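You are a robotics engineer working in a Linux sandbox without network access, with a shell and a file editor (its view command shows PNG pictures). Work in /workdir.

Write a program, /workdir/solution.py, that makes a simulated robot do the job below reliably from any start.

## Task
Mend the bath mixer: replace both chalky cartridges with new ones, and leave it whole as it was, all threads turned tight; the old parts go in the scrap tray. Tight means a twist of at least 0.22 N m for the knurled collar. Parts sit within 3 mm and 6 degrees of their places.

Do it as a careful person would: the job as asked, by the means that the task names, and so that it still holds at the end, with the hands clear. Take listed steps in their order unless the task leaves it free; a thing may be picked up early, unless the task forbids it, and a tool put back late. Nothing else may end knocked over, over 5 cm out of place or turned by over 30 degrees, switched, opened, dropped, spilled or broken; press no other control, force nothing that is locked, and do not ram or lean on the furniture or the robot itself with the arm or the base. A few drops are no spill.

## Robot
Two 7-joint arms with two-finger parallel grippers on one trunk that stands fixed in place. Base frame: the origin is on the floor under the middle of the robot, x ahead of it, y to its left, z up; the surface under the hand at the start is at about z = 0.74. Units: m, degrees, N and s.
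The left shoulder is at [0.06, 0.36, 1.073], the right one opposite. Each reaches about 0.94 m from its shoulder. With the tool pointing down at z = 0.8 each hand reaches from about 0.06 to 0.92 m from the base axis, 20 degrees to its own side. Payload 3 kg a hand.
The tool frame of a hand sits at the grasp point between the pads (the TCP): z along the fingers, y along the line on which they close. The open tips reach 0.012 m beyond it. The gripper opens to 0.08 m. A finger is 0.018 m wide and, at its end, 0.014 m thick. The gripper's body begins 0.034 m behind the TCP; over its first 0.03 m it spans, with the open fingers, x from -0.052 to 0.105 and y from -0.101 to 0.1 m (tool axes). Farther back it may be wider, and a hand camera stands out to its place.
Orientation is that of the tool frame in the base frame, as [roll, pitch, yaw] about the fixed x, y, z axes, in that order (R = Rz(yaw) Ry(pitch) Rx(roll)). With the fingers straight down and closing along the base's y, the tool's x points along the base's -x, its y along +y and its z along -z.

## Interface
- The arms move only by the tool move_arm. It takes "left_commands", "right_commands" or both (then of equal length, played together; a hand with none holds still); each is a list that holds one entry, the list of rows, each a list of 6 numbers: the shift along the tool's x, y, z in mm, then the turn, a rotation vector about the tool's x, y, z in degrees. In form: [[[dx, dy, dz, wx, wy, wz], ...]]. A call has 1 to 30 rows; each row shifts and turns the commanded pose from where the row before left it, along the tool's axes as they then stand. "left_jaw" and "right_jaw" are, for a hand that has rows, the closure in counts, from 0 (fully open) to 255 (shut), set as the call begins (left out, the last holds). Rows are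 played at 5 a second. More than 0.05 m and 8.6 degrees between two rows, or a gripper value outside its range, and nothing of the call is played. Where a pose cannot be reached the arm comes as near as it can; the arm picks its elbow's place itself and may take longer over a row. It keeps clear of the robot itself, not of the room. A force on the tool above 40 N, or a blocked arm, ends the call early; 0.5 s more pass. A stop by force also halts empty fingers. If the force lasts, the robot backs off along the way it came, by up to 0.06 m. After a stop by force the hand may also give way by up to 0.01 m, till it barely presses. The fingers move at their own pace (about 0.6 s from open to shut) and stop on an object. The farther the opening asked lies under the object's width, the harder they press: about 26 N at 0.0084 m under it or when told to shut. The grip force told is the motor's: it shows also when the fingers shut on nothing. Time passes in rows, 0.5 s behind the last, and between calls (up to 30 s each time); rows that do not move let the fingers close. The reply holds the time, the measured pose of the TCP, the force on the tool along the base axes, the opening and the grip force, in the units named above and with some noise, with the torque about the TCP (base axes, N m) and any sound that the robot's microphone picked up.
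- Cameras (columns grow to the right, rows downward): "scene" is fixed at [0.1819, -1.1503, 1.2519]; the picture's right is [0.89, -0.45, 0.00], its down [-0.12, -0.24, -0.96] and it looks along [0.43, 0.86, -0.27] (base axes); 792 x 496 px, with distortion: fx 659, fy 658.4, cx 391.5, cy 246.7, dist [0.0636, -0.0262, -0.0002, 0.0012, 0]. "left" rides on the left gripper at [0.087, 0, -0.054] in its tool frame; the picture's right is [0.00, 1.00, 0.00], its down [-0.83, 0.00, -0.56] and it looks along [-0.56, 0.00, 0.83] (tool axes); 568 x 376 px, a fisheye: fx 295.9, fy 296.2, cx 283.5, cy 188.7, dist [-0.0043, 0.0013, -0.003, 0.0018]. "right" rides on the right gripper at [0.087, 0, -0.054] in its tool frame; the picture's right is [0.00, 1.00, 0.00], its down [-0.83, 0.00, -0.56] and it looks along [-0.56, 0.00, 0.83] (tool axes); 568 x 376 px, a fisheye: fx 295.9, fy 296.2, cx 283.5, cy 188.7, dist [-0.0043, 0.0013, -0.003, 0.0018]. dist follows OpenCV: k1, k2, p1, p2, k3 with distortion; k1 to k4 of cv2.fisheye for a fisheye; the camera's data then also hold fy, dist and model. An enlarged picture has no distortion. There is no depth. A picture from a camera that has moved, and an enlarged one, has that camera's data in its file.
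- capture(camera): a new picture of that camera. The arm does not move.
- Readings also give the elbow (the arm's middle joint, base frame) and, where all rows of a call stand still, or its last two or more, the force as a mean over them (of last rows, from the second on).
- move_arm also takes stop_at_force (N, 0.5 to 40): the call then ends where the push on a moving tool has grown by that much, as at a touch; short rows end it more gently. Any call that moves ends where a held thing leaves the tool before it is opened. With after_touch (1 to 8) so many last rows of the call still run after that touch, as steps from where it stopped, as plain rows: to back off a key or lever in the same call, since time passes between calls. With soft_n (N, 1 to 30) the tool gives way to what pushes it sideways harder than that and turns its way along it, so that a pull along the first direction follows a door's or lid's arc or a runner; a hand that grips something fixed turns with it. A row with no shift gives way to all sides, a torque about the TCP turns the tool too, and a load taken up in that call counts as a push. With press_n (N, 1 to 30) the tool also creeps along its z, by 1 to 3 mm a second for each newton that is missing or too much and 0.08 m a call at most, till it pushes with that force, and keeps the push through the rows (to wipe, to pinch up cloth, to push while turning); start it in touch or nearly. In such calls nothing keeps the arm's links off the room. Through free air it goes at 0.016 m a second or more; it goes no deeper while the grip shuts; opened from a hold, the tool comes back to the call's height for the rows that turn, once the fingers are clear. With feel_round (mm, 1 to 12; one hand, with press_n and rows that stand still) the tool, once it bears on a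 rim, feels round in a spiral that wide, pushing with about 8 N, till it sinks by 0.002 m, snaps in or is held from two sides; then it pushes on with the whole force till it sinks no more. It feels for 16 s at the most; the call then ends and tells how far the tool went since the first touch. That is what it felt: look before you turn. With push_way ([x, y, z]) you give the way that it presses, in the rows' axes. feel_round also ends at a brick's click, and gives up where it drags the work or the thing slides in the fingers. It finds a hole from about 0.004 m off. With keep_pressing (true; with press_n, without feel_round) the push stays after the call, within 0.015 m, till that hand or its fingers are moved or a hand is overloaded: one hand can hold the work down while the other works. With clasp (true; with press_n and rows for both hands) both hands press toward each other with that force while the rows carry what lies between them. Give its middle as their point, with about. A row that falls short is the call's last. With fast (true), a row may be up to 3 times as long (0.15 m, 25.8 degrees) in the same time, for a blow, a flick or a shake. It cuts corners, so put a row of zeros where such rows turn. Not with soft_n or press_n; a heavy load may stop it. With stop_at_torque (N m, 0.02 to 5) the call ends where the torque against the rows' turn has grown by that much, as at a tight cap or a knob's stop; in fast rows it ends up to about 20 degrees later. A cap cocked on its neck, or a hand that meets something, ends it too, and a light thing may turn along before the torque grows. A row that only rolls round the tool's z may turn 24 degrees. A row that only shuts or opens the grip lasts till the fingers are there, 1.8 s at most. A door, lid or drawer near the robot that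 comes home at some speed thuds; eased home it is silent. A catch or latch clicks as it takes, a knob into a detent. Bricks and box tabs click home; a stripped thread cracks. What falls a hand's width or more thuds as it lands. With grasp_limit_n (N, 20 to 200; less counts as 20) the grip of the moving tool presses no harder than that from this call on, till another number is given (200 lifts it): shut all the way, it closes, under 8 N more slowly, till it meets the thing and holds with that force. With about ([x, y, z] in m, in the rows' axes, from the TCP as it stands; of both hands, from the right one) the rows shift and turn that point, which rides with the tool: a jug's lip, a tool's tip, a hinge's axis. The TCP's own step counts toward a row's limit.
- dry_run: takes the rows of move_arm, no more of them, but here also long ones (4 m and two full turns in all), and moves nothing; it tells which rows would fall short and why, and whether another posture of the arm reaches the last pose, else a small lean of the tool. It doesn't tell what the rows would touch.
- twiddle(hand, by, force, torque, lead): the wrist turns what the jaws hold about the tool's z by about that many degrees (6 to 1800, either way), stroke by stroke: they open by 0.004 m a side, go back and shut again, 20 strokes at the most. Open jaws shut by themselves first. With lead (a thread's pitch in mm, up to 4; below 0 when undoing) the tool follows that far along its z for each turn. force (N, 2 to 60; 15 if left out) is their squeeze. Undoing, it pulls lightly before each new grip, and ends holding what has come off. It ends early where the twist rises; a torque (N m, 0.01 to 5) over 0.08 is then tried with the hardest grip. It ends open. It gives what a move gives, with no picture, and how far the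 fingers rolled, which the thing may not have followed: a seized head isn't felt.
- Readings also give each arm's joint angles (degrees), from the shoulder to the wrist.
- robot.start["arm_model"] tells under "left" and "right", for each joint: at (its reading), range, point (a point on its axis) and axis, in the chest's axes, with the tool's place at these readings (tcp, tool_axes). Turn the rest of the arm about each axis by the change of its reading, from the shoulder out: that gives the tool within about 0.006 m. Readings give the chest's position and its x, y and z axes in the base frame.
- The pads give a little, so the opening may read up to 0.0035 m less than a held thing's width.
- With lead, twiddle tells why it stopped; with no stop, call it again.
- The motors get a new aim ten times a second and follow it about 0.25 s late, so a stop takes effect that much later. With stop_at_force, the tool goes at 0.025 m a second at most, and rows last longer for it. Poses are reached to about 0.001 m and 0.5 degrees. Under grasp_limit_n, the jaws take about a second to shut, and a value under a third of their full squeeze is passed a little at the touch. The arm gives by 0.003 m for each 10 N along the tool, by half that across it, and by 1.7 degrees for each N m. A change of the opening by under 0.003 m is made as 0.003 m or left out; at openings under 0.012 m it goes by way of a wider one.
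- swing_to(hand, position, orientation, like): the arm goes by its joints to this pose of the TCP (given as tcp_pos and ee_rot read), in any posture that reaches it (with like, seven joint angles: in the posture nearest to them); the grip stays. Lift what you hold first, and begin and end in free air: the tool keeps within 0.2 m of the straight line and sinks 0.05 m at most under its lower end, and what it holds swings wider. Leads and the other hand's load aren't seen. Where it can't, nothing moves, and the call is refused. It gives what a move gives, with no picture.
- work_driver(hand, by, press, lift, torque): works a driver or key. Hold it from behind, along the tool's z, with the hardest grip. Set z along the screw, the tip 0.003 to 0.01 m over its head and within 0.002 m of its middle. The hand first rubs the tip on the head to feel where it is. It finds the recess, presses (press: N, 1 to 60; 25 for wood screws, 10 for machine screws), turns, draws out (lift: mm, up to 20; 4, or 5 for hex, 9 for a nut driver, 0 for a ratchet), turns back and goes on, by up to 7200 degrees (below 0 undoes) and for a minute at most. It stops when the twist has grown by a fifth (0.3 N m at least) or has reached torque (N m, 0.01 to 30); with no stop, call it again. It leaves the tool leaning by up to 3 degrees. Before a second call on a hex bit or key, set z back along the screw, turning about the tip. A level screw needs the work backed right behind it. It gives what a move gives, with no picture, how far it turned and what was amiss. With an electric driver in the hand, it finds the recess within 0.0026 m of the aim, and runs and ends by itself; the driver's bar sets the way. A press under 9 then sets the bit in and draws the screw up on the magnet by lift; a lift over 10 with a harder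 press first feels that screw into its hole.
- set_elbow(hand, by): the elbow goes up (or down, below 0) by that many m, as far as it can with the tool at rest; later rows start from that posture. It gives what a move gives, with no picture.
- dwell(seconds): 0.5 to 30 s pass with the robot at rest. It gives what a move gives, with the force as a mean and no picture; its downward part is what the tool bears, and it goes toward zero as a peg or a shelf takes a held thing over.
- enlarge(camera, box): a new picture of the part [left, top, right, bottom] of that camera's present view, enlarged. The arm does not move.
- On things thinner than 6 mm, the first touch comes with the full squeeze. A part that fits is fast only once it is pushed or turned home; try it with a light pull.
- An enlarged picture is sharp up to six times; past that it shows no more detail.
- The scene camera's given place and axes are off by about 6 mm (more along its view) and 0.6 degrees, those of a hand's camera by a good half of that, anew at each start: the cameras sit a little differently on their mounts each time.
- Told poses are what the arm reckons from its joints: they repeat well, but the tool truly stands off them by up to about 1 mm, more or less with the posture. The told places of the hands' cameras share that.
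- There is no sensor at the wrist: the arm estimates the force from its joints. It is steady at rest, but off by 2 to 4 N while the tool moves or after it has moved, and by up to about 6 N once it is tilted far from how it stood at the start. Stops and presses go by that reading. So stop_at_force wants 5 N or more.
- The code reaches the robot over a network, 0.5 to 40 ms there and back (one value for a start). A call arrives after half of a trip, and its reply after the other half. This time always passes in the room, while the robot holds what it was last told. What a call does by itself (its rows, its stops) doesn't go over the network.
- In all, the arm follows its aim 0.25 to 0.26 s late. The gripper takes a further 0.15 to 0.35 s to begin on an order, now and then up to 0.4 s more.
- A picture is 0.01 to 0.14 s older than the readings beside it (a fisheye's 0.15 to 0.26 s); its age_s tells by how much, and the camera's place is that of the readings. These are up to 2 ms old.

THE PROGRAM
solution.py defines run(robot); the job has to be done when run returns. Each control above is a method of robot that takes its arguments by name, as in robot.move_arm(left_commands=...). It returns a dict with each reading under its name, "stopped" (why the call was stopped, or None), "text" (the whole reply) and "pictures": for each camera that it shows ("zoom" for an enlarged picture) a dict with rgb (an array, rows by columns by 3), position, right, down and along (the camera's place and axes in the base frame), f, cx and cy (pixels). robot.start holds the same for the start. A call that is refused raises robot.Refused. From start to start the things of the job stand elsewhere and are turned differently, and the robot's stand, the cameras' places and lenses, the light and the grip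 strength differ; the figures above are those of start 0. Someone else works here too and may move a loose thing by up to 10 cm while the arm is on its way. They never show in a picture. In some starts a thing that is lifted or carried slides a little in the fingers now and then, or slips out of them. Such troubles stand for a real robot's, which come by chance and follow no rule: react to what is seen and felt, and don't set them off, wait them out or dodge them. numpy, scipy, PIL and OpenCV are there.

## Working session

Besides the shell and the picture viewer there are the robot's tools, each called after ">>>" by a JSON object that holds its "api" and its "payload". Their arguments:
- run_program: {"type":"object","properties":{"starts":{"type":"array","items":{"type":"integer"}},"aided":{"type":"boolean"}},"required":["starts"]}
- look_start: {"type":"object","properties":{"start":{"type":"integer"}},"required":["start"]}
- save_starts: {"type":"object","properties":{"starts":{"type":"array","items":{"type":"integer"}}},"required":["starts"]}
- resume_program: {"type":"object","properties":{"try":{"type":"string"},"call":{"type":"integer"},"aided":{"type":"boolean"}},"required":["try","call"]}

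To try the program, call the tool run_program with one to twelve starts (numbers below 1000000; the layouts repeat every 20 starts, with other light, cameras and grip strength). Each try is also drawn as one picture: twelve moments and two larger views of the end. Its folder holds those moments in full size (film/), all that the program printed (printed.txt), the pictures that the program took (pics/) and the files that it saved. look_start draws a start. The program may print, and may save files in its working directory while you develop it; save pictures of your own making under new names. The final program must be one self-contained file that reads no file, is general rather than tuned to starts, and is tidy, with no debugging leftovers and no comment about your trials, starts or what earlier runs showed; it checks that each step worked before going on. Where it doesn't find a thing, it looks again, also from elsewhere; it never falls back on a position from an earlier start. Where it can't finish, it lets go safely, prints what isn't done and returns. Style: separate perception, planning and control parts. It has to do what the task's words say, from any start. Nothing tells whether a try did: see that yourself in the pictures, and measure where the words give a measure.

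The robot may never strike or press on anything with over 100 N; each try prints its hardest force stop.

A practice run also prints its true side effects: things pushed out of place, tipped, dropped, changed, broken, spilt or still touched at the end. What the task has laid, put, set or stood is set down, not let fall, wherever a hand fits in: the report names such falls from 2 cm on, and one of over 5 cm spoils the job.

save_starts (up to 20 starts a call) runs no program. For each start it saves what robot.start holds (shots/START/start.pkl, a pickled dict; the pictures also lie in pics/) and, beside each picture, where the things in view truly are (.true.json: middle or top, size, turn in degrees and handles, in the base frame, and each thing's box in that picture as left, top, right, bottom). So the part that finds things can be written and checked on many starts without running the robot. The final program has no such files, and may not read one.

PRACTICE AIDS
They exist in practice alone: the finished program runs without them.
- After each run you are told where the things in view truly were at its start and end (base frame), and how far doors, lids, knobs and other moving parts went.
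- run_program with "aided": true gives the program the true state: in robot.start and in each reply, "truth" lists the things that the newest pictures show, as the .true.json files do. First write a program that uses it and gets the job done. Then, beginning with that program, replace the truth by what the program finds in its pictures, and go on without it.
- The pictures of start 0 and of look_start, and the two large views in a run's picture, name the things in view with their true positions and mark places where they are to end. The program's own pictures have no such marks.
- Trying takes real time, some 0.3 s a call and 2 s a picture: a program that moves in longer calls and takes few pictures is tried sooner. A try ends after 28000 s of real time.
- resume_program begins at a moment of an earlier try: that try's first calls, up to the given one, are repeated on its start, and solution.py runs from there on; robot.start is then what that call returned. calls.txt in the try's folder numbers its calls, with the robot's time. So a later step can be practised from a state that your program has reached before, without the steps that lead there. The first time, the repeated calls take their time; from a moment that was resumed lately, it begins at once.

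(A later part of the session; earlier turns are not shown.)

```bash
cd /workdir && cat src/40_planning.py src/50_control.py
```

```text
# ======================================================================================================
# Planning: which hand takes a part how, and where it goes
# ======================================================================================================

DOWN = turn("y", 180)      # the tool pointing down, with its camera on the robot's side
SPARE_OPENING = 24 * MM    # how much wider than a part the jaws open,
TIGHT_OPENING = 10 * MM    # and how much where there is little room
CARRY_HEIGHT = 38 * MM     # of a load over the table
FREE_HEIGHT = 0.16         # of an empty hand over the table
MEETING = np.array([0.45, 0.0, 0.0])    # over this point one hand passes a part to the other
MARGIN = 3 * MM            # the least gap that a hand keeps
DRAG = 45 * MM             # how far a part is drawn out of a corner at one go
LEANS = (0, -12, 12, -24, 24, -34, 36, 48)
FINGERTIPS = ((0.0, (-14, 14)), (0.08, (40, 54)), (0.08, (-54, -40)))    # an opening, and the tip's span in mm


def tool_pose(position, yaw=0.0, lean=0.0):
    """The tool pointing down; a lean above 0 lifts its camera."""
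    return pose(position, turn("z", yaw) @ DOWN @ turn("y", lean))


def cheapest_first(options, surcharge):
    """The options, each given after its cost, by that cost plus a surcharge that is worked out as late as may be."""
    heap = [(cost, index, False, option) for index, (cost, option) in enumerate(options) if cost < np.inf]
    heapq.heapify(heap)
    while heap:
        cost, index, settled, option = heapq.heappop(heap)
        if settled:
            yield option
        elif (extra := surcharge(option)) < np.inf:
            heapq.heappush(heap, (cost + extra, index, True, option))


class Reach:
    """What an arm can reach, going by its model."""

    def __init__(self, start, side):
        model = start["arm_model"][side]
        points, tool = np.array(model["point"]), np.array(model["tool_axes"]).T
        self.shoulder = start["chest position"] + points[1] @ np.array(start["chest axes"])
        self.length = np.linalg.norm(points[3] - points[1]) + np.linalg.norm(points[5] - points[3])
        wrist = (points[5] - model["tcp"]) @ tool
        self.wrist_back, self.wrist_aside = -wrist[2], np.hypot(*wrist[:2])
        self.easy_joints = [float(angle) for angle in model["at"]]
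        self.mid_roll, self.roll_sense = np.mean(model["range"][6]), np.sign(model["axis"][6] @ tool[:, 2])
        self.easy_yaw = heading((tool @ DOWN.T)[:, 0]) + (self.mid_roll - model["at"][6]) * model["axis"][6][2]

    def wrist(self, tool):
        flange = apply(tool, (0, 0, -self.wrist_back))
        inward = self.shoulder - flange
        return flange + unit(inward - tool[:3, 2] * (inward @ tool[:3, 2])) * self.wrist_aside

    def split(self, tool):
        """The tool's yaw, within the turn that the wrist can make, and its lean as a rotation vector."""
        lean = unit(np.cross(-UP, tool[:3, 2])) * angle_between(-UP, tool[:3, 2])
        yaw = heading((turn_by(-lean) @ tool[:3, :3] @ DOWN.T)[:, 0])
        return self.easy_yaw + wrap(yaw - self.easy_yaw), lean

    def strain(self, tool, yaw=0.0):
        """How awkward a pose is for the arm, or infinity; `yaw` is the tool's turn that suits best."""
        slack = self.length - np.linalg.norm(self.wrist(tool) - self.shoulder)
        own_yaw, lean = self.split(tool)
        if slack < 0.008 or abs(own_yaw - self.easy_yaw) > 150:
            return np.inf
        return max(0.0, 0.03 - slack) / 0.01 + abs(own_yaw - yaw) / 90 + np.linalg.norm(lean) / 8

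    def way(self, start, end, step, turn_step):
        """Poses from one to the other, with the wrist turning the way that it can."""
        (first_yaw, first_lean), (last_yaw, last_lean) = self.split(start), self.split(end)
        turning = abs(last_yaw - first_yaw) + np.linalg.norm(last_lean - first_lean)
        count = int(np.ceil(max(np.linalg.norm(end[:3, 3] - start[:3, 3]) / step, turning / turn_step, 1)))
        states = np.linspace([*start[:3, 3], first_yaw, *first_lean], [*end[:3, 3], last_yaw, *last_lean], count + 1)
        return [pose(state[:3], turn_by(state[4:]) @ turn("z", state[3]) @ DOWN) for state in states[1:]]


class Relief:
    """The heights of some bodies as seen from straight above, on a map of small cells."""
    CELL, CORNER, SIZE = MARGIN / 2, np.array([0.15, -0.66]), (660, 880)

    def __init__(self, bodies):
        bodies = [Body(HOLLOW_TRAY, body.place) if body.solids is TRAY else body for body in bodies]
        points = np.vstack([np.zeros((1, 3)), *(body.skin(MARGIN) for body in bodies)])
        self.layers = [np.zeros(self.SIZE, np.float32)]
        np.maximum.at(self.layers[0], self.cells(points), points[:, 2])

    def cells(self, points):
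        return tuple(np.clip((points[:, :2] - self.CORNER) / self.CELL, 0, np.subtract(self.SIZE, 1)).astype(int).T)

    def rise(self, points, margins=1):
        """How far the points have to rise to keep that many margins from the bodies."""
        while len(self.layers) <= margins:
            self.layers.append(cv2.dilate(self.layers[-1], disc(2)) + np.float32(MARGIN))
        return float((self.layers[margins][self.cells(points)] - points[:, 2]).max())


@functools.cache
def hand_skin(opening_mm):
    return np.vstack([Body(jaws(opening_mm * MM), np.eye(4)).skin(), Body(WRIST, np.eye(4)).skin(10 * MM)])


@dataclass(eq=False)
class Goal:
    """Where a part is to be set down."""
    places: list
    holder: Thing = None
    keyed: bool = False        # whether its turn about its axis matters
    most_lean: float = 56.0    # of the tool
    tips: tuple = ()           # the angles by which the part may be tipped when it is let go


@dataclass
class Hold:
    """A way of taking a part."""
    hand: "Hand"
    tool: np.ndarray
    grasp: Grasp               # None if the fingers just take it as it comes
    opening: float
    drag: np.ndarray = None    # if it is not gripped at all: the way that a fingertip draws it


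class Planner:
    """Works out poses and ways for the hands from what is known of the world.  It moves nothing."""

    def __init__(self, world):
        self.world = world
        self.tried = []    # the tool poses tried since a part last came to hand or to rest

    def relief(self, but=()):
        return Relief(self.world.bodies(but) + self.world.hazards())

    def with_tap(self, part, holder):
        """The part and, if it is on a tap or meant for one, the tap and all that is on it."""
        return [part, holder, *self.world.held_by(holder)] if holder in self.world.taps else [part]

    @staticmethod
    def hull(hand, tool, opening):
        """Points on the outside of the hand and of its wrist."""
        joint = Body(JOINT, pose(hand.reach.wrist(tool)))
        return np.vstack([apply(tool, hand_skin(round(opening / MM))), joint.skin(10 * MM)])

    def crowding(self, hand, tool, opening, relief):
        """How tight it is for the hand to come straight down to that pose, from 0 on, or infinity."""
        hull = self.hull(hand, tool, opening)
        if hull[:, 2].min() < self.world.table + MARGIN or relief.rise(hull) > 0:
            return np.inf
        return 1.5 * sum(relief.rise(hull, margins) > 0 for margins in (2, 3, 4))

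    def is_free(self, hand, tool):
        """Whether the open hand has reach and room at that pose."""
        return hand.reach.strain(tool) < np.inf and self.relief().rise(self.hull(hand, tool, FULL_OPENING), 4) < 0

    def lookout(self, hand, spot, yaw, lean, distance):
        """The pose from which the hand's camera looks at that spot of the table, if the hand can take it."""
        target = np.array([*spot[:2], self.world.table])
        tool = tool_pose((0, 0, 0), yaw, lean)
        tool = shifted(tool, target - apply(tool @ hand.camera.in_tool, UP * distance))
        return tool if self.is_free(hand, tool) else None

    def clear_of_floor(self, tool, opening, part):
        """The tool pose, lifted if need be so that the fingers keep off what the part rests on."""
        floor = min(self.world.floor(part.middle)[2], part.body.skin()[:, 2].min())
        tips = apply(tool, lattice([-9.5 * MM, 9.5 * MM], np.array([-1, 1]) * (opening / 2 + 14 * MM), [12 * MM]))
        return lifted(tool, max(0.0, floor + MARGIN + 0.5 * MM - tips[:, 2].min()))

    def misgiving(self, tool):
        """A surcharge for a pose that has just been tried in vain."""
        return 6 * sum(np.abs(tool - other)[:3, :3].max() < 0.35 and np.abs(tool - other)[:3, 3].max() < 0.015
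                       for other in self.tried)

    def holds(self, hand, part):
        """The ways in which the hand can take the part squarely, the best first."""
        place, kind, options = part.place, part.kind, []
        on_tap = part.holder in self.world.taps
        screwed = on_tap and kind is COLLARS and not part.lying
        if kind.period:
            closings = [(spun(place, 45 + 90 * quarter)[:3, 1], 0) for quarter in range(4)]
        elif part.lying:
            across = unit(np.cross(place[:3, 2], UP))
            closings = [(turn("z", side + off) @ across, abs(off) / 4) for side in (0, 180) for off in (0, -15, 15)]
        else:
            closings = [(turn("z", angle)[:, 1], 0) for angle in range(0, 360, 15)]
        grasps = kind.grasps[:1] if on_tap else kind.low_grasps * part.lying + kind.grasps
        leans = (0,) if screwed else (0, -6, 6, -12, 12, -20, 20, -30, 30, 40, 50)
        for (rank, grasp), (closing, skew), lean in itertools.product(enumerate(grasps), closings, leans):
            if abs(closing[2]) < 0.4:
                tool = backed(tool_pose(apply(place, UP * grasp.height), heading(closing) - 90, lean), grasp.beyond)
                tool = self.clear_of_floor(tool, grasp.width, part)
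                cost = hand.reach.strain(tool, hand.reach.easy_yaw * screwed) + 5 * rank + skew + self.misgiving(tool)
                if part.lying and part.tilt < 70:
                    cost += angle_between(tool[:3, 2], -place[:3, 2]) / 6
                options += [(cost + extra, Hold(hand, tool, grasp, grasp.width + spare))
                            for spare, extra in ((SPARE_OPENING, 0), (TIGHT_OPENING, 4))]
        relief = self.relief(self.with_tap(part, part.holder))
        return cheapest_first(options, lambda hold: self.crowding(hand, hold.tool, hold.opening, relief))

    def grabs(self, hand, part):
        """Any ways in which the fingers can get round a part that lies in a tight spot, the best first."""
        own, relief = Relief([part.body]), Relief(self.world.bodies([part]))
        skin, options = part.body.skin(2 * MM), []
        heights = [part.kind.height / 2, *(height for height in part.kind.ends if part.lying)]
        centres = [apply(part.place, UP * height) for height in heights]
        for centre, skew, lean, roll in itertools.product(centres, range(0, 360, 15), LEANS, (0, -9, 9, -18, 18)):
            tool = tool_pose(centre, heading(part.place[:3, 2]) + skew, lean) @ pose(rotation=turn("x", roll))
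            local = apply(inverse(tool), skin)
            between = local[np.abs(local[:, 0]) < 15 * MM, 1]
            least = np.ptp(between) + TIGHT_OPENING
            cost = hand.reach.strain(tool) + 3 * bool(skew % 90 and part.lying) + self.misgiving(tool)
            if least > FULL_OPENING or cost == np.inf:
                continue
            for opening, aside in ((least, 0), *itertools.product([(least + FULL_OPENING) / 2, FULL_OPENING], (-1, 1))):
                shift = (between.min() + between.max() + aside * (opening - least)) / 2
                moved = self.clear_of_floor(tool @ pose((0, shift, 0)), opening, part)
                if abs((inverse(moved) @ [*centre, 1])[2]) < 9 * MM:
                    options.append((cost + (opening - least) / 0.015, Hold(hand, moved, None, opening)))

        def crowding(hold):
            if own.rise(self.hull(hand, hold.tool, hold.opening)) > 0:
                return np.inf
            return max(self.crowding(hand, hold.tool, width, relief) for width in np.linspace(hold.opening, 0.02, 3))

        return cheapest_first(options, crowding)

    def drags(self, hand, part):
        """The ways in which a fingertip on top of the part can draw it toward the open, the best first."""
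        others, skin = self.world.bodies([part]), part.body.skin(2 * MM)
        relief, top = Relief(others), skin[skin[:, 2] > skin[:, 2].max() - MM].mean(axis=0)
        ways = np.array([turn("z", angle)[:, 0] * DRAG for angle in range(0, 360, 20)])

        def room(points):
            return np.min([body.distance(points) for body in others], axis=0)

        gains = room(part.middle + ways) - room(part.middle) - 0.3 * ways[:, 0]
        ways = [(gain, way) for gain, way in zip(gains, ways)
                if gain > 5 * MM and room(np.linspace(skin, skin + way, 4)[1:]).min() > -2 * MM]
        options = []
        for (opening, pad), yaw, lean, roll in itertools.product(FINGERTIPS, range(0, 360, 15), LEANS, (0, -12, 12)):
            tool = tool_pose((0, 0, 0), yaw, lean) @ pose(rotation=turn("x", roll))
            tips = apply(tool, lattice([-9.5, 9.5], pad, [12]) * MM)
            tool = shifted(tool, top - tips[tips[:, 2] < tips[:, 2].min() + MM].mean(axis=0))
            cost = self.crowding(hand, tool, opening, relief) + self.misgiving(tool)
            if cost < np.inf:
                options += [(cost + hand.reach.strain(tool) - gain / (5 * MM), Hold(hand, tool, None, opening, way))
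                            for gain, way in ways]
        return cheapest_first(options, lambda hold: sum(
            self.crowding(hand, shifted(hold.tool, share * hold.drag), hold.opening, relief) for share in (0.5, 1)))

    def is_blocked(self, hold, part):
        """Whether a known thing stands where the hand is to go."""
        bodies = self.world.bodies(self.with_tap(part, part.holder))
        return Relief(bodies).rise(self.hull(hold.hand, hold.tool, hold.opening), 0) > 0

    @staticmethod
    def follow(tool, part, before):
        """The tool pose that was meant for the part at the pose `before`, moved along with it."""
        if part.kind.period:
            yaw = heading((part.place[:3, :3] @ before[:3, :3].T)[:, 0])
        else:
            yaw = wrap(heading(part.place[:3, 2]) - heading(before[:3, 2])) if part.lying else 0.0
        return swivelled(shifted(tool, part.middle - apply(before, UP * part.kind.height / 2)), part.middle, yaw)

    def puts(self, hand, part, grip, width, goal):
        """The poses at which the hand can set the part down, the best first; `grip` is its pose in the tool."""
        kind, options, on_tap = part.kind, [], goal.holder in self.world.taps
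        firm = abs(inverse(grip)[2, 3] - kind.grasps[0].height - kind.grasps[0].beyond) < 6 * MM
        spins, tips = range(0, 360, 90 if goal.keyed else 15), (0, *goal.tips, *np.negative(goal.tips))
        for (rank, level), spin, tip in itertools.product(enumerate(goal.places), spins, tips):
            middle = apply(level, UP * kind.height / 2)
            place = swivelled(level, middle, spin)
            if tip:
                place = swivelled(place, middle, tip, (place @ inverse(grip))[:3, 1])
                place = lifted(place, level[2, 3] - Body(kind.solids, place).skin()[:, 2].min())
            tool = place @ inverse(grip)
            if angle_between(tool[:3, 2], -UP) <= goal.most_lean and (firm or not on_tap):
                cost = hand.reach.strain(tool) + 0.3 * rank + 3 * (goal.keyed and spin != 0) + abs(tip) / 2
                options.append((cost + self.misgiving(tool), place))
        relief = self.relief(self.with_tap(part, goal.holder))

        def crowding(place):
            if not on_tap and not self.has_room(part, place, goal.holder):
                return np.inf
            return self.crowding(hand, place @ inverse(grip), width + SPARE_OPENING, relief)

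        return cheapest_first(options, crowding)

    @staticmethod
    def takes(taker, part, grip, width):
        """The ways in which the other hand can take the part out of a hand, in that hand's tool frame."""
        options, giver = [], Body(jaws(width + SPARE_OPENING) + WRIST, np.eye(4))
        spins = heading(inverse(grip)[:3, 1]) + np.arange(0, 360, part.kind.period or 30)
        for (rank, grasp), spin, lean in itertools.product(enumerate(part.kind.grasps), spins, (0, -12, 12, -25, 25)):
            tool = grip @ backed(tool_pose(UP * grasp.height, spin, lean), grasp.beyond)
            options.append((5 * rank + abs(lean) / 4, Hold(taker, tool, grasp, grasp.width + SPARE_OPENING)))

        def crowding(hold):
            skin = Body(jaws(hold.opening), hold.tool).skin(), Body(WRIST, hold.tool).skin(10 * MM)
            shifts = 0, -0.02 * hold.tool[:3, 2], -0.05 * hold.tool[:3, 2], 0.02 * UP, 0.05 * UP
            gap = min(giver.distance(np.vstack(skin) + shift).min() for shift in shifts)
            return np.inf if gap < 4 * MM else max(0.0, 8 * MM - gap) / MM

        return cheapest_first(options, crowding)

    def meetings(self, giver, part, grip, width, taker):
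        """Poses at which a hand can hold out its part, each with the hold that the other takes, the best first."""
        relief, toward = self.relief(), unit((taker.reach.shoulder - giver.reach.shoulder) * [0, 1, 0])
        options = []
        for rank, hold in enumerate(itertools.islice(self.takes(taker, part, grip, width), 4)):
            for roll in range(0, 360, 15):
                tool = pose(MEETING + UP * self.world.table, turn("y", roll) @ turn_onto(UP - hold.tool[:3, 2], toward))
                hulls = [self.hull(giver, tool, width + SPARE_OPENING), Body(part.kind.solids, tool @ grip).skin()]
                hulls += [self.hull(taker, backed(tool @ hold.tool, back), hold.opening) for back in (0, 0.06, 0.12)]
                lift = self.lift(np.vstack(hulls), relief, CARRY_HEIGHT)
                tool = lifted(tool, lift + 0.01)
                held = Hold(taker, tool @ hold.tool, hold.grasp, hold.opening)
                strain = sum(hand.reach.strain(place, hand.reach.easy_yaw)
                             for hand, place in ((giver, tool), (taker, held.tool)))
                options.append((strain + 0.3 * rank + lift / 0.03, (tool, held)))
        return cheapest_first(options, lambda option: 0)

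    @staticmethod
    def set_at(part, spot, upright):
        """The part's pose on a level surface at that spot: upright, or as it last lay."""
        if upright or angle_between(part.rested[:3, 2], UP) < 50:
            return pose(spot)
        place = pose(-part.rested[:3, 2] * part.kind.height / 2, part.rested[:3, :3])
        return shifted(place, spot - UP * Body(part.kind.solids, place).skin()[:, 2].min())

    def on_table(self, part, near, hands, upright=True):
        """Free spots of the table, near a point, that all these hands reach with ease."""
        spots = lattice(np.arange(0.36, 0.72, 0.02), np.arange(-0.44, 0.45, 0.02), [self.world.table])
        room = np.min([body.distance(spots + UP * height) for body in self.world.bodies([part]) + self.world.hazards()
                       for height in (0.01, 0.05)], axis=0)
        costs = np.linalg.norm((spots - near)[:, :2], axis=1) + 5 * np.maximum(0.09 - room, 0)
        costs[room < 0.05] = np.inf
        for hand in hands:
            distance = np.linalg.norm((spots - hand.reach.shoulder)[:, :2], axis=1)
            costs[(distance > hand.reach.length - 0.02) | (distance < 0.36)] = np.inf
        chosen = []
        while len(chosen) < 6 and costs.min() < np.inf:
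            chosen.append(spots[costs.argmin()])
            costs[np.linalg.norm(spots - chosen[-1], axis=1) < 0.05] = np.inf
        if not chosen:
            raise Trouble(f"the table has no room for the {part.name}")
        return Goal([self.set_at(part, spot, upright) for spot in chosen], tips=part.kind.settles * upright)

    def in_tray(self, part):
        """Spots well inside the tray, as far from what is in it as may be."""
        tray = self.world.tray
        spots = apply(tray.place, lattice([-0.024, 0, 0.024], [-0.024, 0, 0.024], [TRAY_FLOOR]))
        others = [other.body.distance(spots + UP * 0.01) for other in self.world.held_by(tray) if other is not part]
        room = np.min(others, axis=0) if others else 0.06 - np.abs(np.linalg.norm(spots - tray.middle, axis=1) - 0.026)
        return Goal([self.set_at(part, spot, False) for spot in spots[np.argsort(-room)]], tray, most_lean=35)

    def has_room(self, part, place, tray):
        """Whether the part would stand free at that pose, and well inside the tray if it is meant for that."""
        skin = Body(part.kind.solids, place).skin()
        if tray is not None and (tray.lost or np.abs(apply(inverse(tray.place), skin)[:, :2]).max() > 0.05):
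            return False
        others = self.world.bodies([part, tray]) + self.world.hazards()
        return all(body.distance(skin).min() > 4 * MM for body in others)

    @staticmethod
    def on_tap(part, tap):
        place = lifted(spun(tap.place, tap.handle_turn), part.kind.rest)
        return Goal([place], tap, keyed=bool(part.kind.period), most_lean=14)

    def lift(self, points, relief, least):
        """How far the points have to rise to keep well over the relief, and `least` over the table."""
        return max(relief.rise(points, 4), self.world.table + least - points[:, 2].min())

    def over_the_top(self, hand, way, relief):
        """The poses of a way, lifted into one arch over all that stands under it; a load is kept low."""
        load = [Body(part.kind.solids, part.local).skin() for part in self.world.held_by(hand)]
        opening, least = (hand.width, CARRY_HEIGHT) if load else (FULL_OPENING, FREE_HEIGHT)
        straight = np.array([tool[2, 3] for tool in way])
        hulls = (np.vstack([self.hull(hand, tool, opening), *(apply(tool, skin) for skin in load)]) for tool in way)
        heights = straight + [self.lift(hull, relief, least) for hull in hulls]
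        heights = np.max([heights, np.r_[heights[1:], 0], np.r_[0, heights[:-1]]], axis=0)
        kept = [0, -1] if load else slice(None)
        heights[kept] = np.maximum(heights, straight)[kept]
        heights = np.minimum(np.maximum.accumulate(heights), np.maximum.accumulate(heights[::-1])[::-1])
        return [lifted(tool, rise) for tool, rise in zip(way, heights - straight)]

    def routes(self, hand, target):
        """Ways from over the hand to over the target, the best first; a load rather goes round things than over."""
        relief, start, reach = self.relief(), hand.place, hand.reach
        straight = [start, *reach.way(start, target, 0.015, 8)]
        ways = [straight]
        if self.world.held_by(hand) and level_distance(start[:3, 3], target[:3, 3]) > 0.1:
            for offset in lattice([-0.18, -0.12, -0.06, 0], [-0.12, -0.06, 0, 0.06, 0.12], [0]):
                corner = shifted(straight[len(straight) // 2], offset)
                if offset.any() and reach.strain(corner) < np.inf:
                    ways.append([start, *reach.way(start, corner, 0.015, 8), *reach.way(corner, target, 0.015, 8)])
        routes = [self.over_the_top(hand, way, relief) for way in ways]
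        lowest = min(tool[2, 3] for route in routes for tool in route)

        def exposure(route):
            points = np.array([tool[:3, 3] for tool in route])
            return np.linalg.norm(np.diff(points[:, :2], axis=0), axis=1) @ (points[1:, 2] - lowest + 0.015)

        costs = [exposure(route) for route in routes]
        return [routes[index] for index in np.argsort(costs)[:4] if costs[index] < 0.9 * costs[0]] + routes[:1]


# ======================================================================================================
# Control: the hands
# ======================================================================================================

FULL_OPENING = 0.08
STILL = [0.0] * 6
GIVE = 0.15 * MM       # how far the arm bends for each N from the side


def rows_through(start, poses):
    """The rows of move_arm that lead through these poses."""
    steps = [inverse(before) @ after for before, after in zip([start, *poses], poses)]
    return [[*map(float, step[:3, 3] / MM), *map(float, Rotation.from_matrix(step[:3, :3]).as_rotvec(degrees=True))]
            for step in steps]


class Hand:
    """One arm with its gripper and its camera, and their latest readings."""

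    def __init__(self, robot, side):
        self.robot, self.side = robot, side
        self.read(robot.start)
        self.reach = Reach(robot.start, side)
        self.camera = Camera(robot, side, self.place)

    def read(self, reply):
        self.place = pose(reply[f"{self.side}_tcp_pos"], turn("xyz", reply[f"{self.side}_ee_rot"]))
        self.force = np.array(reply[f"{self.side}_ft_force"])
        self.width = 0.0 if "left the tool" in reply.get("text", "") else reply[f"{self.side}_gripper_width"]
        self.joints = reply[f"{self.side}_joint angles"]
        return reply

    @property
    def twisted(self):
        """Whether the arm's shoulder is wound up, which narrows its reach."""
        return np.abs(self.joints[:3]).max() > 100

    def play(self, rows, opening=None, **options):
        """Plays the rows; tells why they were stopped, if they were."""
        if opening is not None:
            options[f"{self.side}_jaw"] = int(np.clip(round(255 * (1 - opening / FULL_OPENING)), 0, 255))
        for first in range(0, len(rows), 30):
            reply = self.read(self.robot.move_arm(**{f"{self.side}_commands": [rows[first:first + 30]]}, **options))
            if reply["stopped"]:
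                return reply["stopped"]
        return None

    def way(self, poses, step, turn_step):
        return [tool for before, after in zip([self.place, *poses], poses)
                for tool in self.reach.way(before, after, step, turn_step)]

    def move(self, *poses, step=0.035, **options):
        return self.play(rows_through(self.place, self.way(poses, step, 8.4)) + [STILL], **options)

    def shift(self, offset, step, **options):
        return self.move(shifted(self.place, offset), step=step, **options)

    def can_follow(self, poses):
        rows = rows_through(self.place, self.way(poses, 0.4, 60))
        return "fall short" not in self.robot.dry_run(**{f"{self.side}_commands": [rows]})["text"]

    def set_jaws(self, opening):
        self.play([STILL] * 5, opening)

    def align(self, miss, tolerance=0.3 * MM):
        """Shifts the tool until the offset that `miss` gives is small."""
        for gain in (1.0, 0.7, 0.6, 0.5, 0.5):
            if np.linalg.norm(miss()) < tolerance:
                break
            self.shift(gain * miss(), 0.01)

    def press(self, force, depth, miss=lambda: np.zeros(3)):
        """Goes down step by step until the tool bears what `force` gives or has gone that deep.

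        The arm bends sideways under load, so each step also takes up the offset that `miss` gives.
        Tells how far the arm is bent at the end.
        """
        start, unloaded, sent = self.place[:3, 3], self.force, np.zeros(3)
        while -sent[2] < depth + 0.03:
            load = self.force - unloaded
            if load[2] > force() or start[2] - self.place[2, 3] > depth:
                break
            aside = load * [1, 1, 0]
            step = 0.7 * miss() + unit(aside) * max(0.0, np.linalg.norm(aside) - 3.5) * GIVE
            step[2] = -2 * MM if load[2] < 21 else -1.2 * MM
            if self.shift(step, 1.2 * MM):
                return np.zeros(3)
            sent += step
        return self.place[:3, 3] - start - sent

    def push(self, *how):
        """Presses, and lets off again."""
        self.shift(self.press(*how), 3 * MM)

    def touch_down(self, depth):
        """Goes down slowly until the tool meets something, and takes its weight off that."""
        if self.shift(-UP * depth, 1.8 * MM, stop_at_force=6):
            self.shift(UP * MM, MM)

    def feel_round(self):
        """Feels for the hole round the point on which the held part bears."""
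        self.play([STILL] * 5, press_n=8, feel_round=3, push_way=[*map(float, -self.place[2, :3])])

    def tug(self):
        """Pulls lightly at what the jaws hold; tells whether it came along, and lets off if not."""
        height, unloaded = self.place[2, 3], self.force[2]
        stopped = self.shift(UP * 6 * MM, 2 * MM)
        came = self.place[2, 3] > height + 4 * MM and self.force[2] > unloaded - 6
        if not came and not stopped:
            self.shift(UP * (self.place[2, 3] - height - 6 * MM), 2 * MM)
        return came

    def twiddle(self, **options):
        return self.read(self.robot.twiddle(hand=self.side, **options))

    def roll(self, degrees, times):
        self.play([[0, 0, 0, 0, 0, float(degrees)]] * times + [STILL])

    def unwind(self):
        """Rolls the tool back if the wrist is near an end of its range."""
        roll = self.joints[6] - self.reach.mid_roll
        if abs(roll) > 125:
            self.roll(-15 * np.sign(roll) * self.reach.roll_sense, int(abs(roll) / 15 - 6))

    def untwist(self):
        """Goes back to the posture that the arm began with, at the same pose of the tool; it needs free air."""
        orientation = Rotation.from_matrix(self.place[:3, :3]).as_euler("xyz", degrees=True)
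        with contextlib.suppress(self.robot.Refused):
            self.read(self.robot.swing_to(hand=self.side, position=self.place[:3, 3].tolist(),
                                          orientation=orientation.tolist(), like=self.reach.easy_joints))

    def wrench(self):
        """Turns what the jaws hold clockwise, as hard as their pads allow."""
        self.roll(3, 5)
```

```bash
cd /workdir && sed -n 1,300p src/60_job.py
```

```text
# ======================================================================================================
# The job
# ======================================================================================================

LOOK_HEIGHT = 0.06     # how far over its grasp the hand takes its last look at a part
LOOK_OPENING = 0.056   # jaws this wide are out of the camera's way
PITCH = 2.0            # of the collar's thread, in mm
TIGHT = 0.22           # N m
ATTEMPTS = 10          # at moving one part
ROUNDS = 3             # through the whole job

# The views that cover the table: the spot looked at, the tool's yaw and the camera's distances.
OVERVIEW = ([(spot, 0, [0.48]) for spot in ((0.74, 0.12), (0.74, -0.12), (0.8, 0.34), (0.8, -0.34))]
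            + [(spot, 0, [0.42]) for spot in ((0.48, 0.2), (0.48, -0.2), (0.8, 0.1), (0.8, -0.1))]
            + [((0.8, 0.0), yaw, [0.42]) for yaw in (80, -80)])
# The views of a tap: the tool's yaw, its lean and its distance.
TAP_VIEWS = ((0, -15, 0.15), (-55, 0, 0.075), (0, 0, 0.075), (70, 0, 0.075), (140, 0, 0.075), (140, 25, 0.09),
             (70, -20, 0.09))


class Job:
    """The steps of the job, and the skills that they are made of."""

    def __init__(self, robot):
        self.robot, self.world = robot, World()
        self.sight, self.planner = Sight(self.world), Planner(self.world)
        self.hands = [Hand(robot, side) for side in ("left", "right")]

    # ---- Getting about ----

    def nearest_hands(self, position):
        return sorted(self.hands, key=lambda hand: level_distance(hand.reach.shoulder, position))

    def retire(self, hand):
        """Takes the hand up and out of the other's way, with its arm at ease."""
        aside = tool_pose(hand.reach.shoulder * [1, 1.25, 1] + [0.38, 0, 0])
        if np.linalg.norm(hand.place[:3, 3] - aside[:3, 3]) > 0.02:
            hand.shift(UP * max(0.0, self.world.table + 0.26 - hand.place[2, 3]), 0.03)
            hand.unwind()
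            hand.move(aside)
        if hand.twisted:
            hand.untwist()

    def other(self, hand):
        return self.hands[hand is self.hands[0]]

    def make_room(self, hand):
        self.retire(self.other(hand))

    def travel(self, hand, target, opening=None):
        """Goes over the top of all that stands in between, and down to the target."""
        self.make_room(hand)
        turned = angle_between(hand.place[:3, 0], target[:3, 0]) > 3
        if turned or level_distance(hand.place[:3, 3], target[:3, 3]) > 3 * MM:
            *detours, straight = self.planner.routes(hand, target)
            route = next((way for way in detours if hand.can_follow(way[::len(way) // 8 + 1])), straight)
            if route[0][2, 3] > hand.place[2, 3] + 2 * MM:
                self.go(hand, route[0], step=0.02)
            self.go(hand, *route[1:], step=0.03, opening=opening)
        self.go(hand, target, step=0.015, opening=opening)

    def go(self, hand, *poses, **options):
        stopped = hand.move(*poses, **options)
        self.feel_for_part(hand)
        miss = inverse(poses[-1]) @ hand.place
        if stopped or np.linalg.norm(miss[:3, 3]) > 0.01 or angle_between(miss[:3, 2], UP) > 4:
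            raise Trouble(f"the {hand.side} hand {'met something' if stopped else 'fell short'}")

    def feel_for_part(self, hand):
        for part in self.world.held_by(hand):
            if hand.width < 4 * MM:
                self.world.lose(part)
                raise Trouble(f"the {part.name} slipped out")

    def confirm_grip(self, hand, part, tap=None):
        self.feel_for_part(hand)
        if not self.sight.check_grip(hand, part, tap):
            raise Trouble(f"the {part.name} does not show in the fingers")

    # ---- Finding things ----

    def look_at(self, spot, yaw, distances):
        """Takes stock with a camera aimed at that spot of the table, if a hand can get there."""
        leans = (20, 0, -15) if distances[0] < 0.45 else (0, -15)
        for distance, hand, lean in itertools.product(distances, self.nearest_hands(spot), leans):
            tool = self.planner.lookout(hand, spot, yaw, lean, distance)
            if tool is not None and self.can_follow(hand, [tool]):
                self.travel(hand, tool, None if self.world.held_by(hand) else FULL_OPENING)
                return self.sight.take_stock(hand)

    def tap_views(self, hand, tap):
        """Takes the hand to one pose after another from which it sees the tap."""
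        roomy = np.sign(hand.reach.easy_yaw)
        for yaw, lean, distance in TAP_VIEWS:
            tool = backed(tool_pose(apply(tap.place, UP * HANDLES.seat), yaw * roomy, lean), distance)
            if self.planner.is_free(hand, tool) and self.can_follow(hand, [tool]):
                self.travel(hand, tool, FULL_OPENING)
                yield

    def can_follow(self, hand, poses):
        self.make_room(hand)
        return hand.can_follow(poses)

    def seek(self, things, near=None):
        """Looks round a point, if one is given, and then all over the table, and closer at what seems likely."""
        views, followed = [(near, yaw, [0.34]) for yaw in (0, 70, -70) if near is not None] + list(OVERVIEW), []
        while missing := [thing for thing in things if thing.lost]:
            if not views:
                raise Trouble(f"the {missing[0].name} is nowhere to be seen")
            self.look_at(*views.pop(0))
            for spot in (self.sight.hunches[thing] for thing in missing if thing in self.sight.hunches):
                if all(level_distance(spot, other) > 0.02 for other in followed):
                    followed.append(spot)
                    views[:0] = [(spot, yaw, [0.19, 0.25]) for yaw in (0, 80, -80)]

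    def find_again(self, part):
        """Looks for a lost part: on the tap near which it was last, if so, and then on the table."""
        for tap in self.world.taps:
            if level_distance(part.middle, tap.middle) < 0.05:
                hand = self.nearest_hands(tap.middle)[0]
                for _ in itertools.islice(self.tap_views(hand, tap), 1, 3):
                    if self.sight.check_on_tap(hand, part, tap):
                        return
        self.seek([part], part.middle)

    def measure_tap(self, hand, tap, doubt):
        """Looks at the whole tap from several sides, which also tells how the hand's camera is mounted.

        The tap's place is known to within `doubt` mm.  Tells in how many views it showed.
        """
        sightings, foot = [], np.array([*tap.place[:2, 3], self.world.table])
        for _ in self.tap_views(hand, tap):
            view = hand.camera.close(hand.place, Body(self.world.stack(tap), tap.place).skin(), 5 * MM)
            sighting = self.sight.fit_tap(hand, view, tap, reach=(10, 10, 8))
            if sighting.good:
                sightings.append((view, sighting.place))
                tap.note(pose(hand.camera.calibrate(sightings, foot, doubt), tap.place[:3, :3]))
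            if len(sightings) > 2 and self.sight.check_on_tap(hand, tap.handle, tap):
                tap.handle_turn = heading(tap.handle.local[:3, 0])
        return len(sightings)

    # ---- Taking ----

    def free_spots(self, part, hands, upright):
        """A goal on the open table in front of the robot, from which all these hands can take the part."""
        near = np.mean([hand.reach.shoulder for hand in hands], axis=0) * [0, 0.6, 0] + [0.48, 0, 0]
        return self.planner.on_table(part, near, hands, upright)

    def stages(self, part, hand, goal):
        """Where the hand may take the part, by preference.

        That is to its goal; upright to the table, where the hand nearest to the goal can take it afresh;
        or to the other hand, which can turn it over.
        """
        last = self.nearest_hands(goal.places[0][:3, 3])[0]
        return goal, self.free_spots(part, [hand, last], upright=True), self.other(hand)

    def leads_on(self, hold, part, stage):
        """Whether the hand can take the part with that hold, and get it to that stage."""
        hand, take, grip = hold.hand, hold.tool, inverse(hold.tool) @ part.place
        width = hold.grasp.width if hold.grasp else hold.opening
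        if stage in self.hands:
            puts = (tool for tool, _ in self.planner.meetings(hand, part, grip, width, stage))
        else:
            puts = (place @ inverse(grip) for place in self.planner.puts(hand, part, grip, width, stage))
        return any(self.can_follow(hand, [lifted(take, 0.15), take, lifted(take, 0.1), lifted(put, 0.06), put])
                   for put in itertools.islice(puts, 2))

    def plan(self, part, goal):
        """The hold that gets the part to the best stage; failing that, any that gets it out into the open."""
        hands = self.nearest_hands(part.middle)
        for hand in hands:
            if hand.twisted:
                self.retire(hand)
        holds = [list(itertools.islice(self.planner.holds(hand, part), 16)) for hand in hands]
        for stages in zip(*(self.stages(part, hand, goal) for hand in hands)):
            for stage, own in zip(stages, holds):
                for hold in own:
                    if self.leads_on(hold, part, stage):
                        return hold
        for hand in hands:
            stage = self.free_spots(part, [hand], upright=False)
            for hold in itertools.islice(self.planner.grabs(hand, part), 16):
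                if self.leads_on(hold, part, stage):
                    return hold
        for hand in hands:
            for hold in itertools.islice(self.planner.drags(hand, part), 16):
                if self.can_follow(hand, [lifted(hold.tool, 0.15), hold.tool, shifted(hold.tool, hold.drag)]):
                    return hold
        self.world.lose(part)
        raise Trouble(f"no hand finds a way to move the {part.name}")

    def approach(self, hold, part):
        """Brings the open hand over the part and looks whether all is as it was thought to be."""
        hand, before, world, planner = hold.hand, part.place, self.world, self.planner
        if part.holder not in world.taps:
            self.travel(hand, lifted(hold.tool, max(LOOK_HEIGHT, world.table + 0.21 - hold.tool[2, 3])), FULL_OPENING)
            self.sight.take_stock(hand)
            if part.lost or level_distance(part.place[:3, 3], before[:3, 3]) > 0.01:
                raise Trouble(f"the {part.name} has moved")
            for other in world.loose():
                if other is not part and not other.lost and other.body.distance(part.middle) < 0.06:
                    self.sight.check(hand, other)
        opening = max(hold.opening, LOOK_OPENING)
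        rise = planner.relief(planner.with_tap(part, part.holder)).rise(planner.hull(hand, hold.tool, opening), 2)
        self.travel(hand, lifted(hold.tool, max(LOOK_HEIGHT, rise)), opening)
        if not self.sight.check(hand, part):
            world.lose(part)
            raise Trouble(f"the {part.name} has gone")
        hold.tool = planner.follow(hold.tool, part, before)
        if planner.is_blocked(hold, part):
            raise Trouble(f"something is in the way of the {part.name}")
        self.go(hand, lifted(hold.tool, hand.place[2, 3] - hold.tool[2, 3]), opening=hold.opening)

    def close_on(self, hold, part):
        hand = hold.hand
        self.go(hand, hold.tool, step=0.005, stop_at_force=9)
        hand.align(lambda: hold.tool[:3, 3] - hand.place[:3, 3], 0.7 * MM)
        hand.set_jaws(0.0)
        excess = hand.width - hold.grasp.width if hold.grasp else 0.0
        if hand.width < 4 * MM or not -4 * MM < excess < (10 if part.lying else 3) * MM:
            hand.set_jaws(hold.opening)
            raise Trouble(f"the fingers missed the {part.name}")

    def pick(self, hold, part):
        """Takes the part off the table or off its tap."""
        hand, tap = hold.hand, part.holder
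        self.planner.tried.append(hold.tool)
        self.approach(hold, part)
        self.close_on(hold, part)
        self.planner.tried.clear()
        if tap in self.world.taps:
            if part.kind is COLLARS and hold.grasp and part.local[2, 3] < COLLARS.rest + 3 * MM:
                self.unscrew(hand, tap)
            part.note(part.place, hand)
            self.draw_off(hand, part, tap)
            hand.unwind()
        else:
            part.note(part.place, hand)
            self.go(hand, lifted(hand.place, 0.02), step=0.005)

    def drag(self, hold, part):
        """Presses a fingertip on the part and draws it along; where it ends is still to be seen."""
        hand = hold.hand
        self.planner.tried.append(hold.tool)
        self.approach(hold, part)
        self.go(hand, lifted(hold.tool, 5 * MM), step=0.005, stop_at_force=9)
        hand.press(lambda: 4.5, 9 * MM)
        hand.shift(hold.drag, 4 * MM)
        hand.shift(UP * LOOK_HEIGHT, 0.012)
        part.note(shifted(part.place, hold.drag))
        self.world.lose(part)

    def draw_off(self, hand, part, tap):
        """Pulls the held part up till it is clear of the tap; lets go if it sticks."""
        if hand.shift(UP * (self.world.top(tap) + 0.012 - part.place[2, 3]), 0.005):
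            self.feel_for_part(hand)
            hand.set_jaws(part.kind.grasps[0].width + SPARE_OPENING)
            self.world.lose(part)
            raise Trouble(f"the {part.name} did not come along")

    def unscrew(self, hand, tap):
        """Undoes the collar, and ends holding it."""
        collar, grasp = tap.collar, COLLARS.grasps[0]
        tap.tight = False
        for _ in range(10):
            if "come off" in hand.twiddle(by=-360, force=40, lead=-PITCH, torque=1.5)["text"]:
                collar.note(lifted(tap.place, hand.place[2, 3] - grasp.height - grasp.beyond - tap.place[2, 3]), tap)
                return
            self.regrip(hand, tap)
            start = hand.place[2, 3]
            if collar.local[2, 3] > COLLARS.rest - 0.7 * MM and hand.tug():
                collar.note(lifted(collar.place, hand.place[2, 3] - start), tap)
                return
        hand.set_jaws(grasp.width + SPARE_OPENING)
        raise Trouble(f"the {collar.name} does not come off")

    def regrip(self, hand, tap):
        """Looks how high the collar has come, and shuts the open fingers on it there."""
        grasp = COLLARS.grasps[0]
        hand.set_jaws(grasp.width + SPARE_OPENING)
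        hand.unwind()
        self.sight.check_on_tap(hand, tap.collar, tap)
        hand.align(lambda: apply(tap.collar.place, UP * (grasp.height + grasp.beyond)) - hand.place[:3, 3], 0.5 * MM)
        hand.set_jaws(0.0)

    # ---- Setting down ----

    def put(self, hand, part, goal):
        """Sets the part that the hand holds down at the goal; tells whether the hand found a way to."""
        for place in itertools.islice(self.planner.puts(hand, part, part.local, hand.width, goal), 6):
            tool = place @ inverse(part.local)
            if self.can_follow(hand, [lifted(hand.place, 0.03), lifted(tool, 0.06), tool]):
                self.planner.tried.append(tool)
                if goal.holder in self.world.taps:
                    self.fit_on(hand, part, place, goal.holder)
                else:
                    self.survey_spot(hand, part, place, goal.holder)
```

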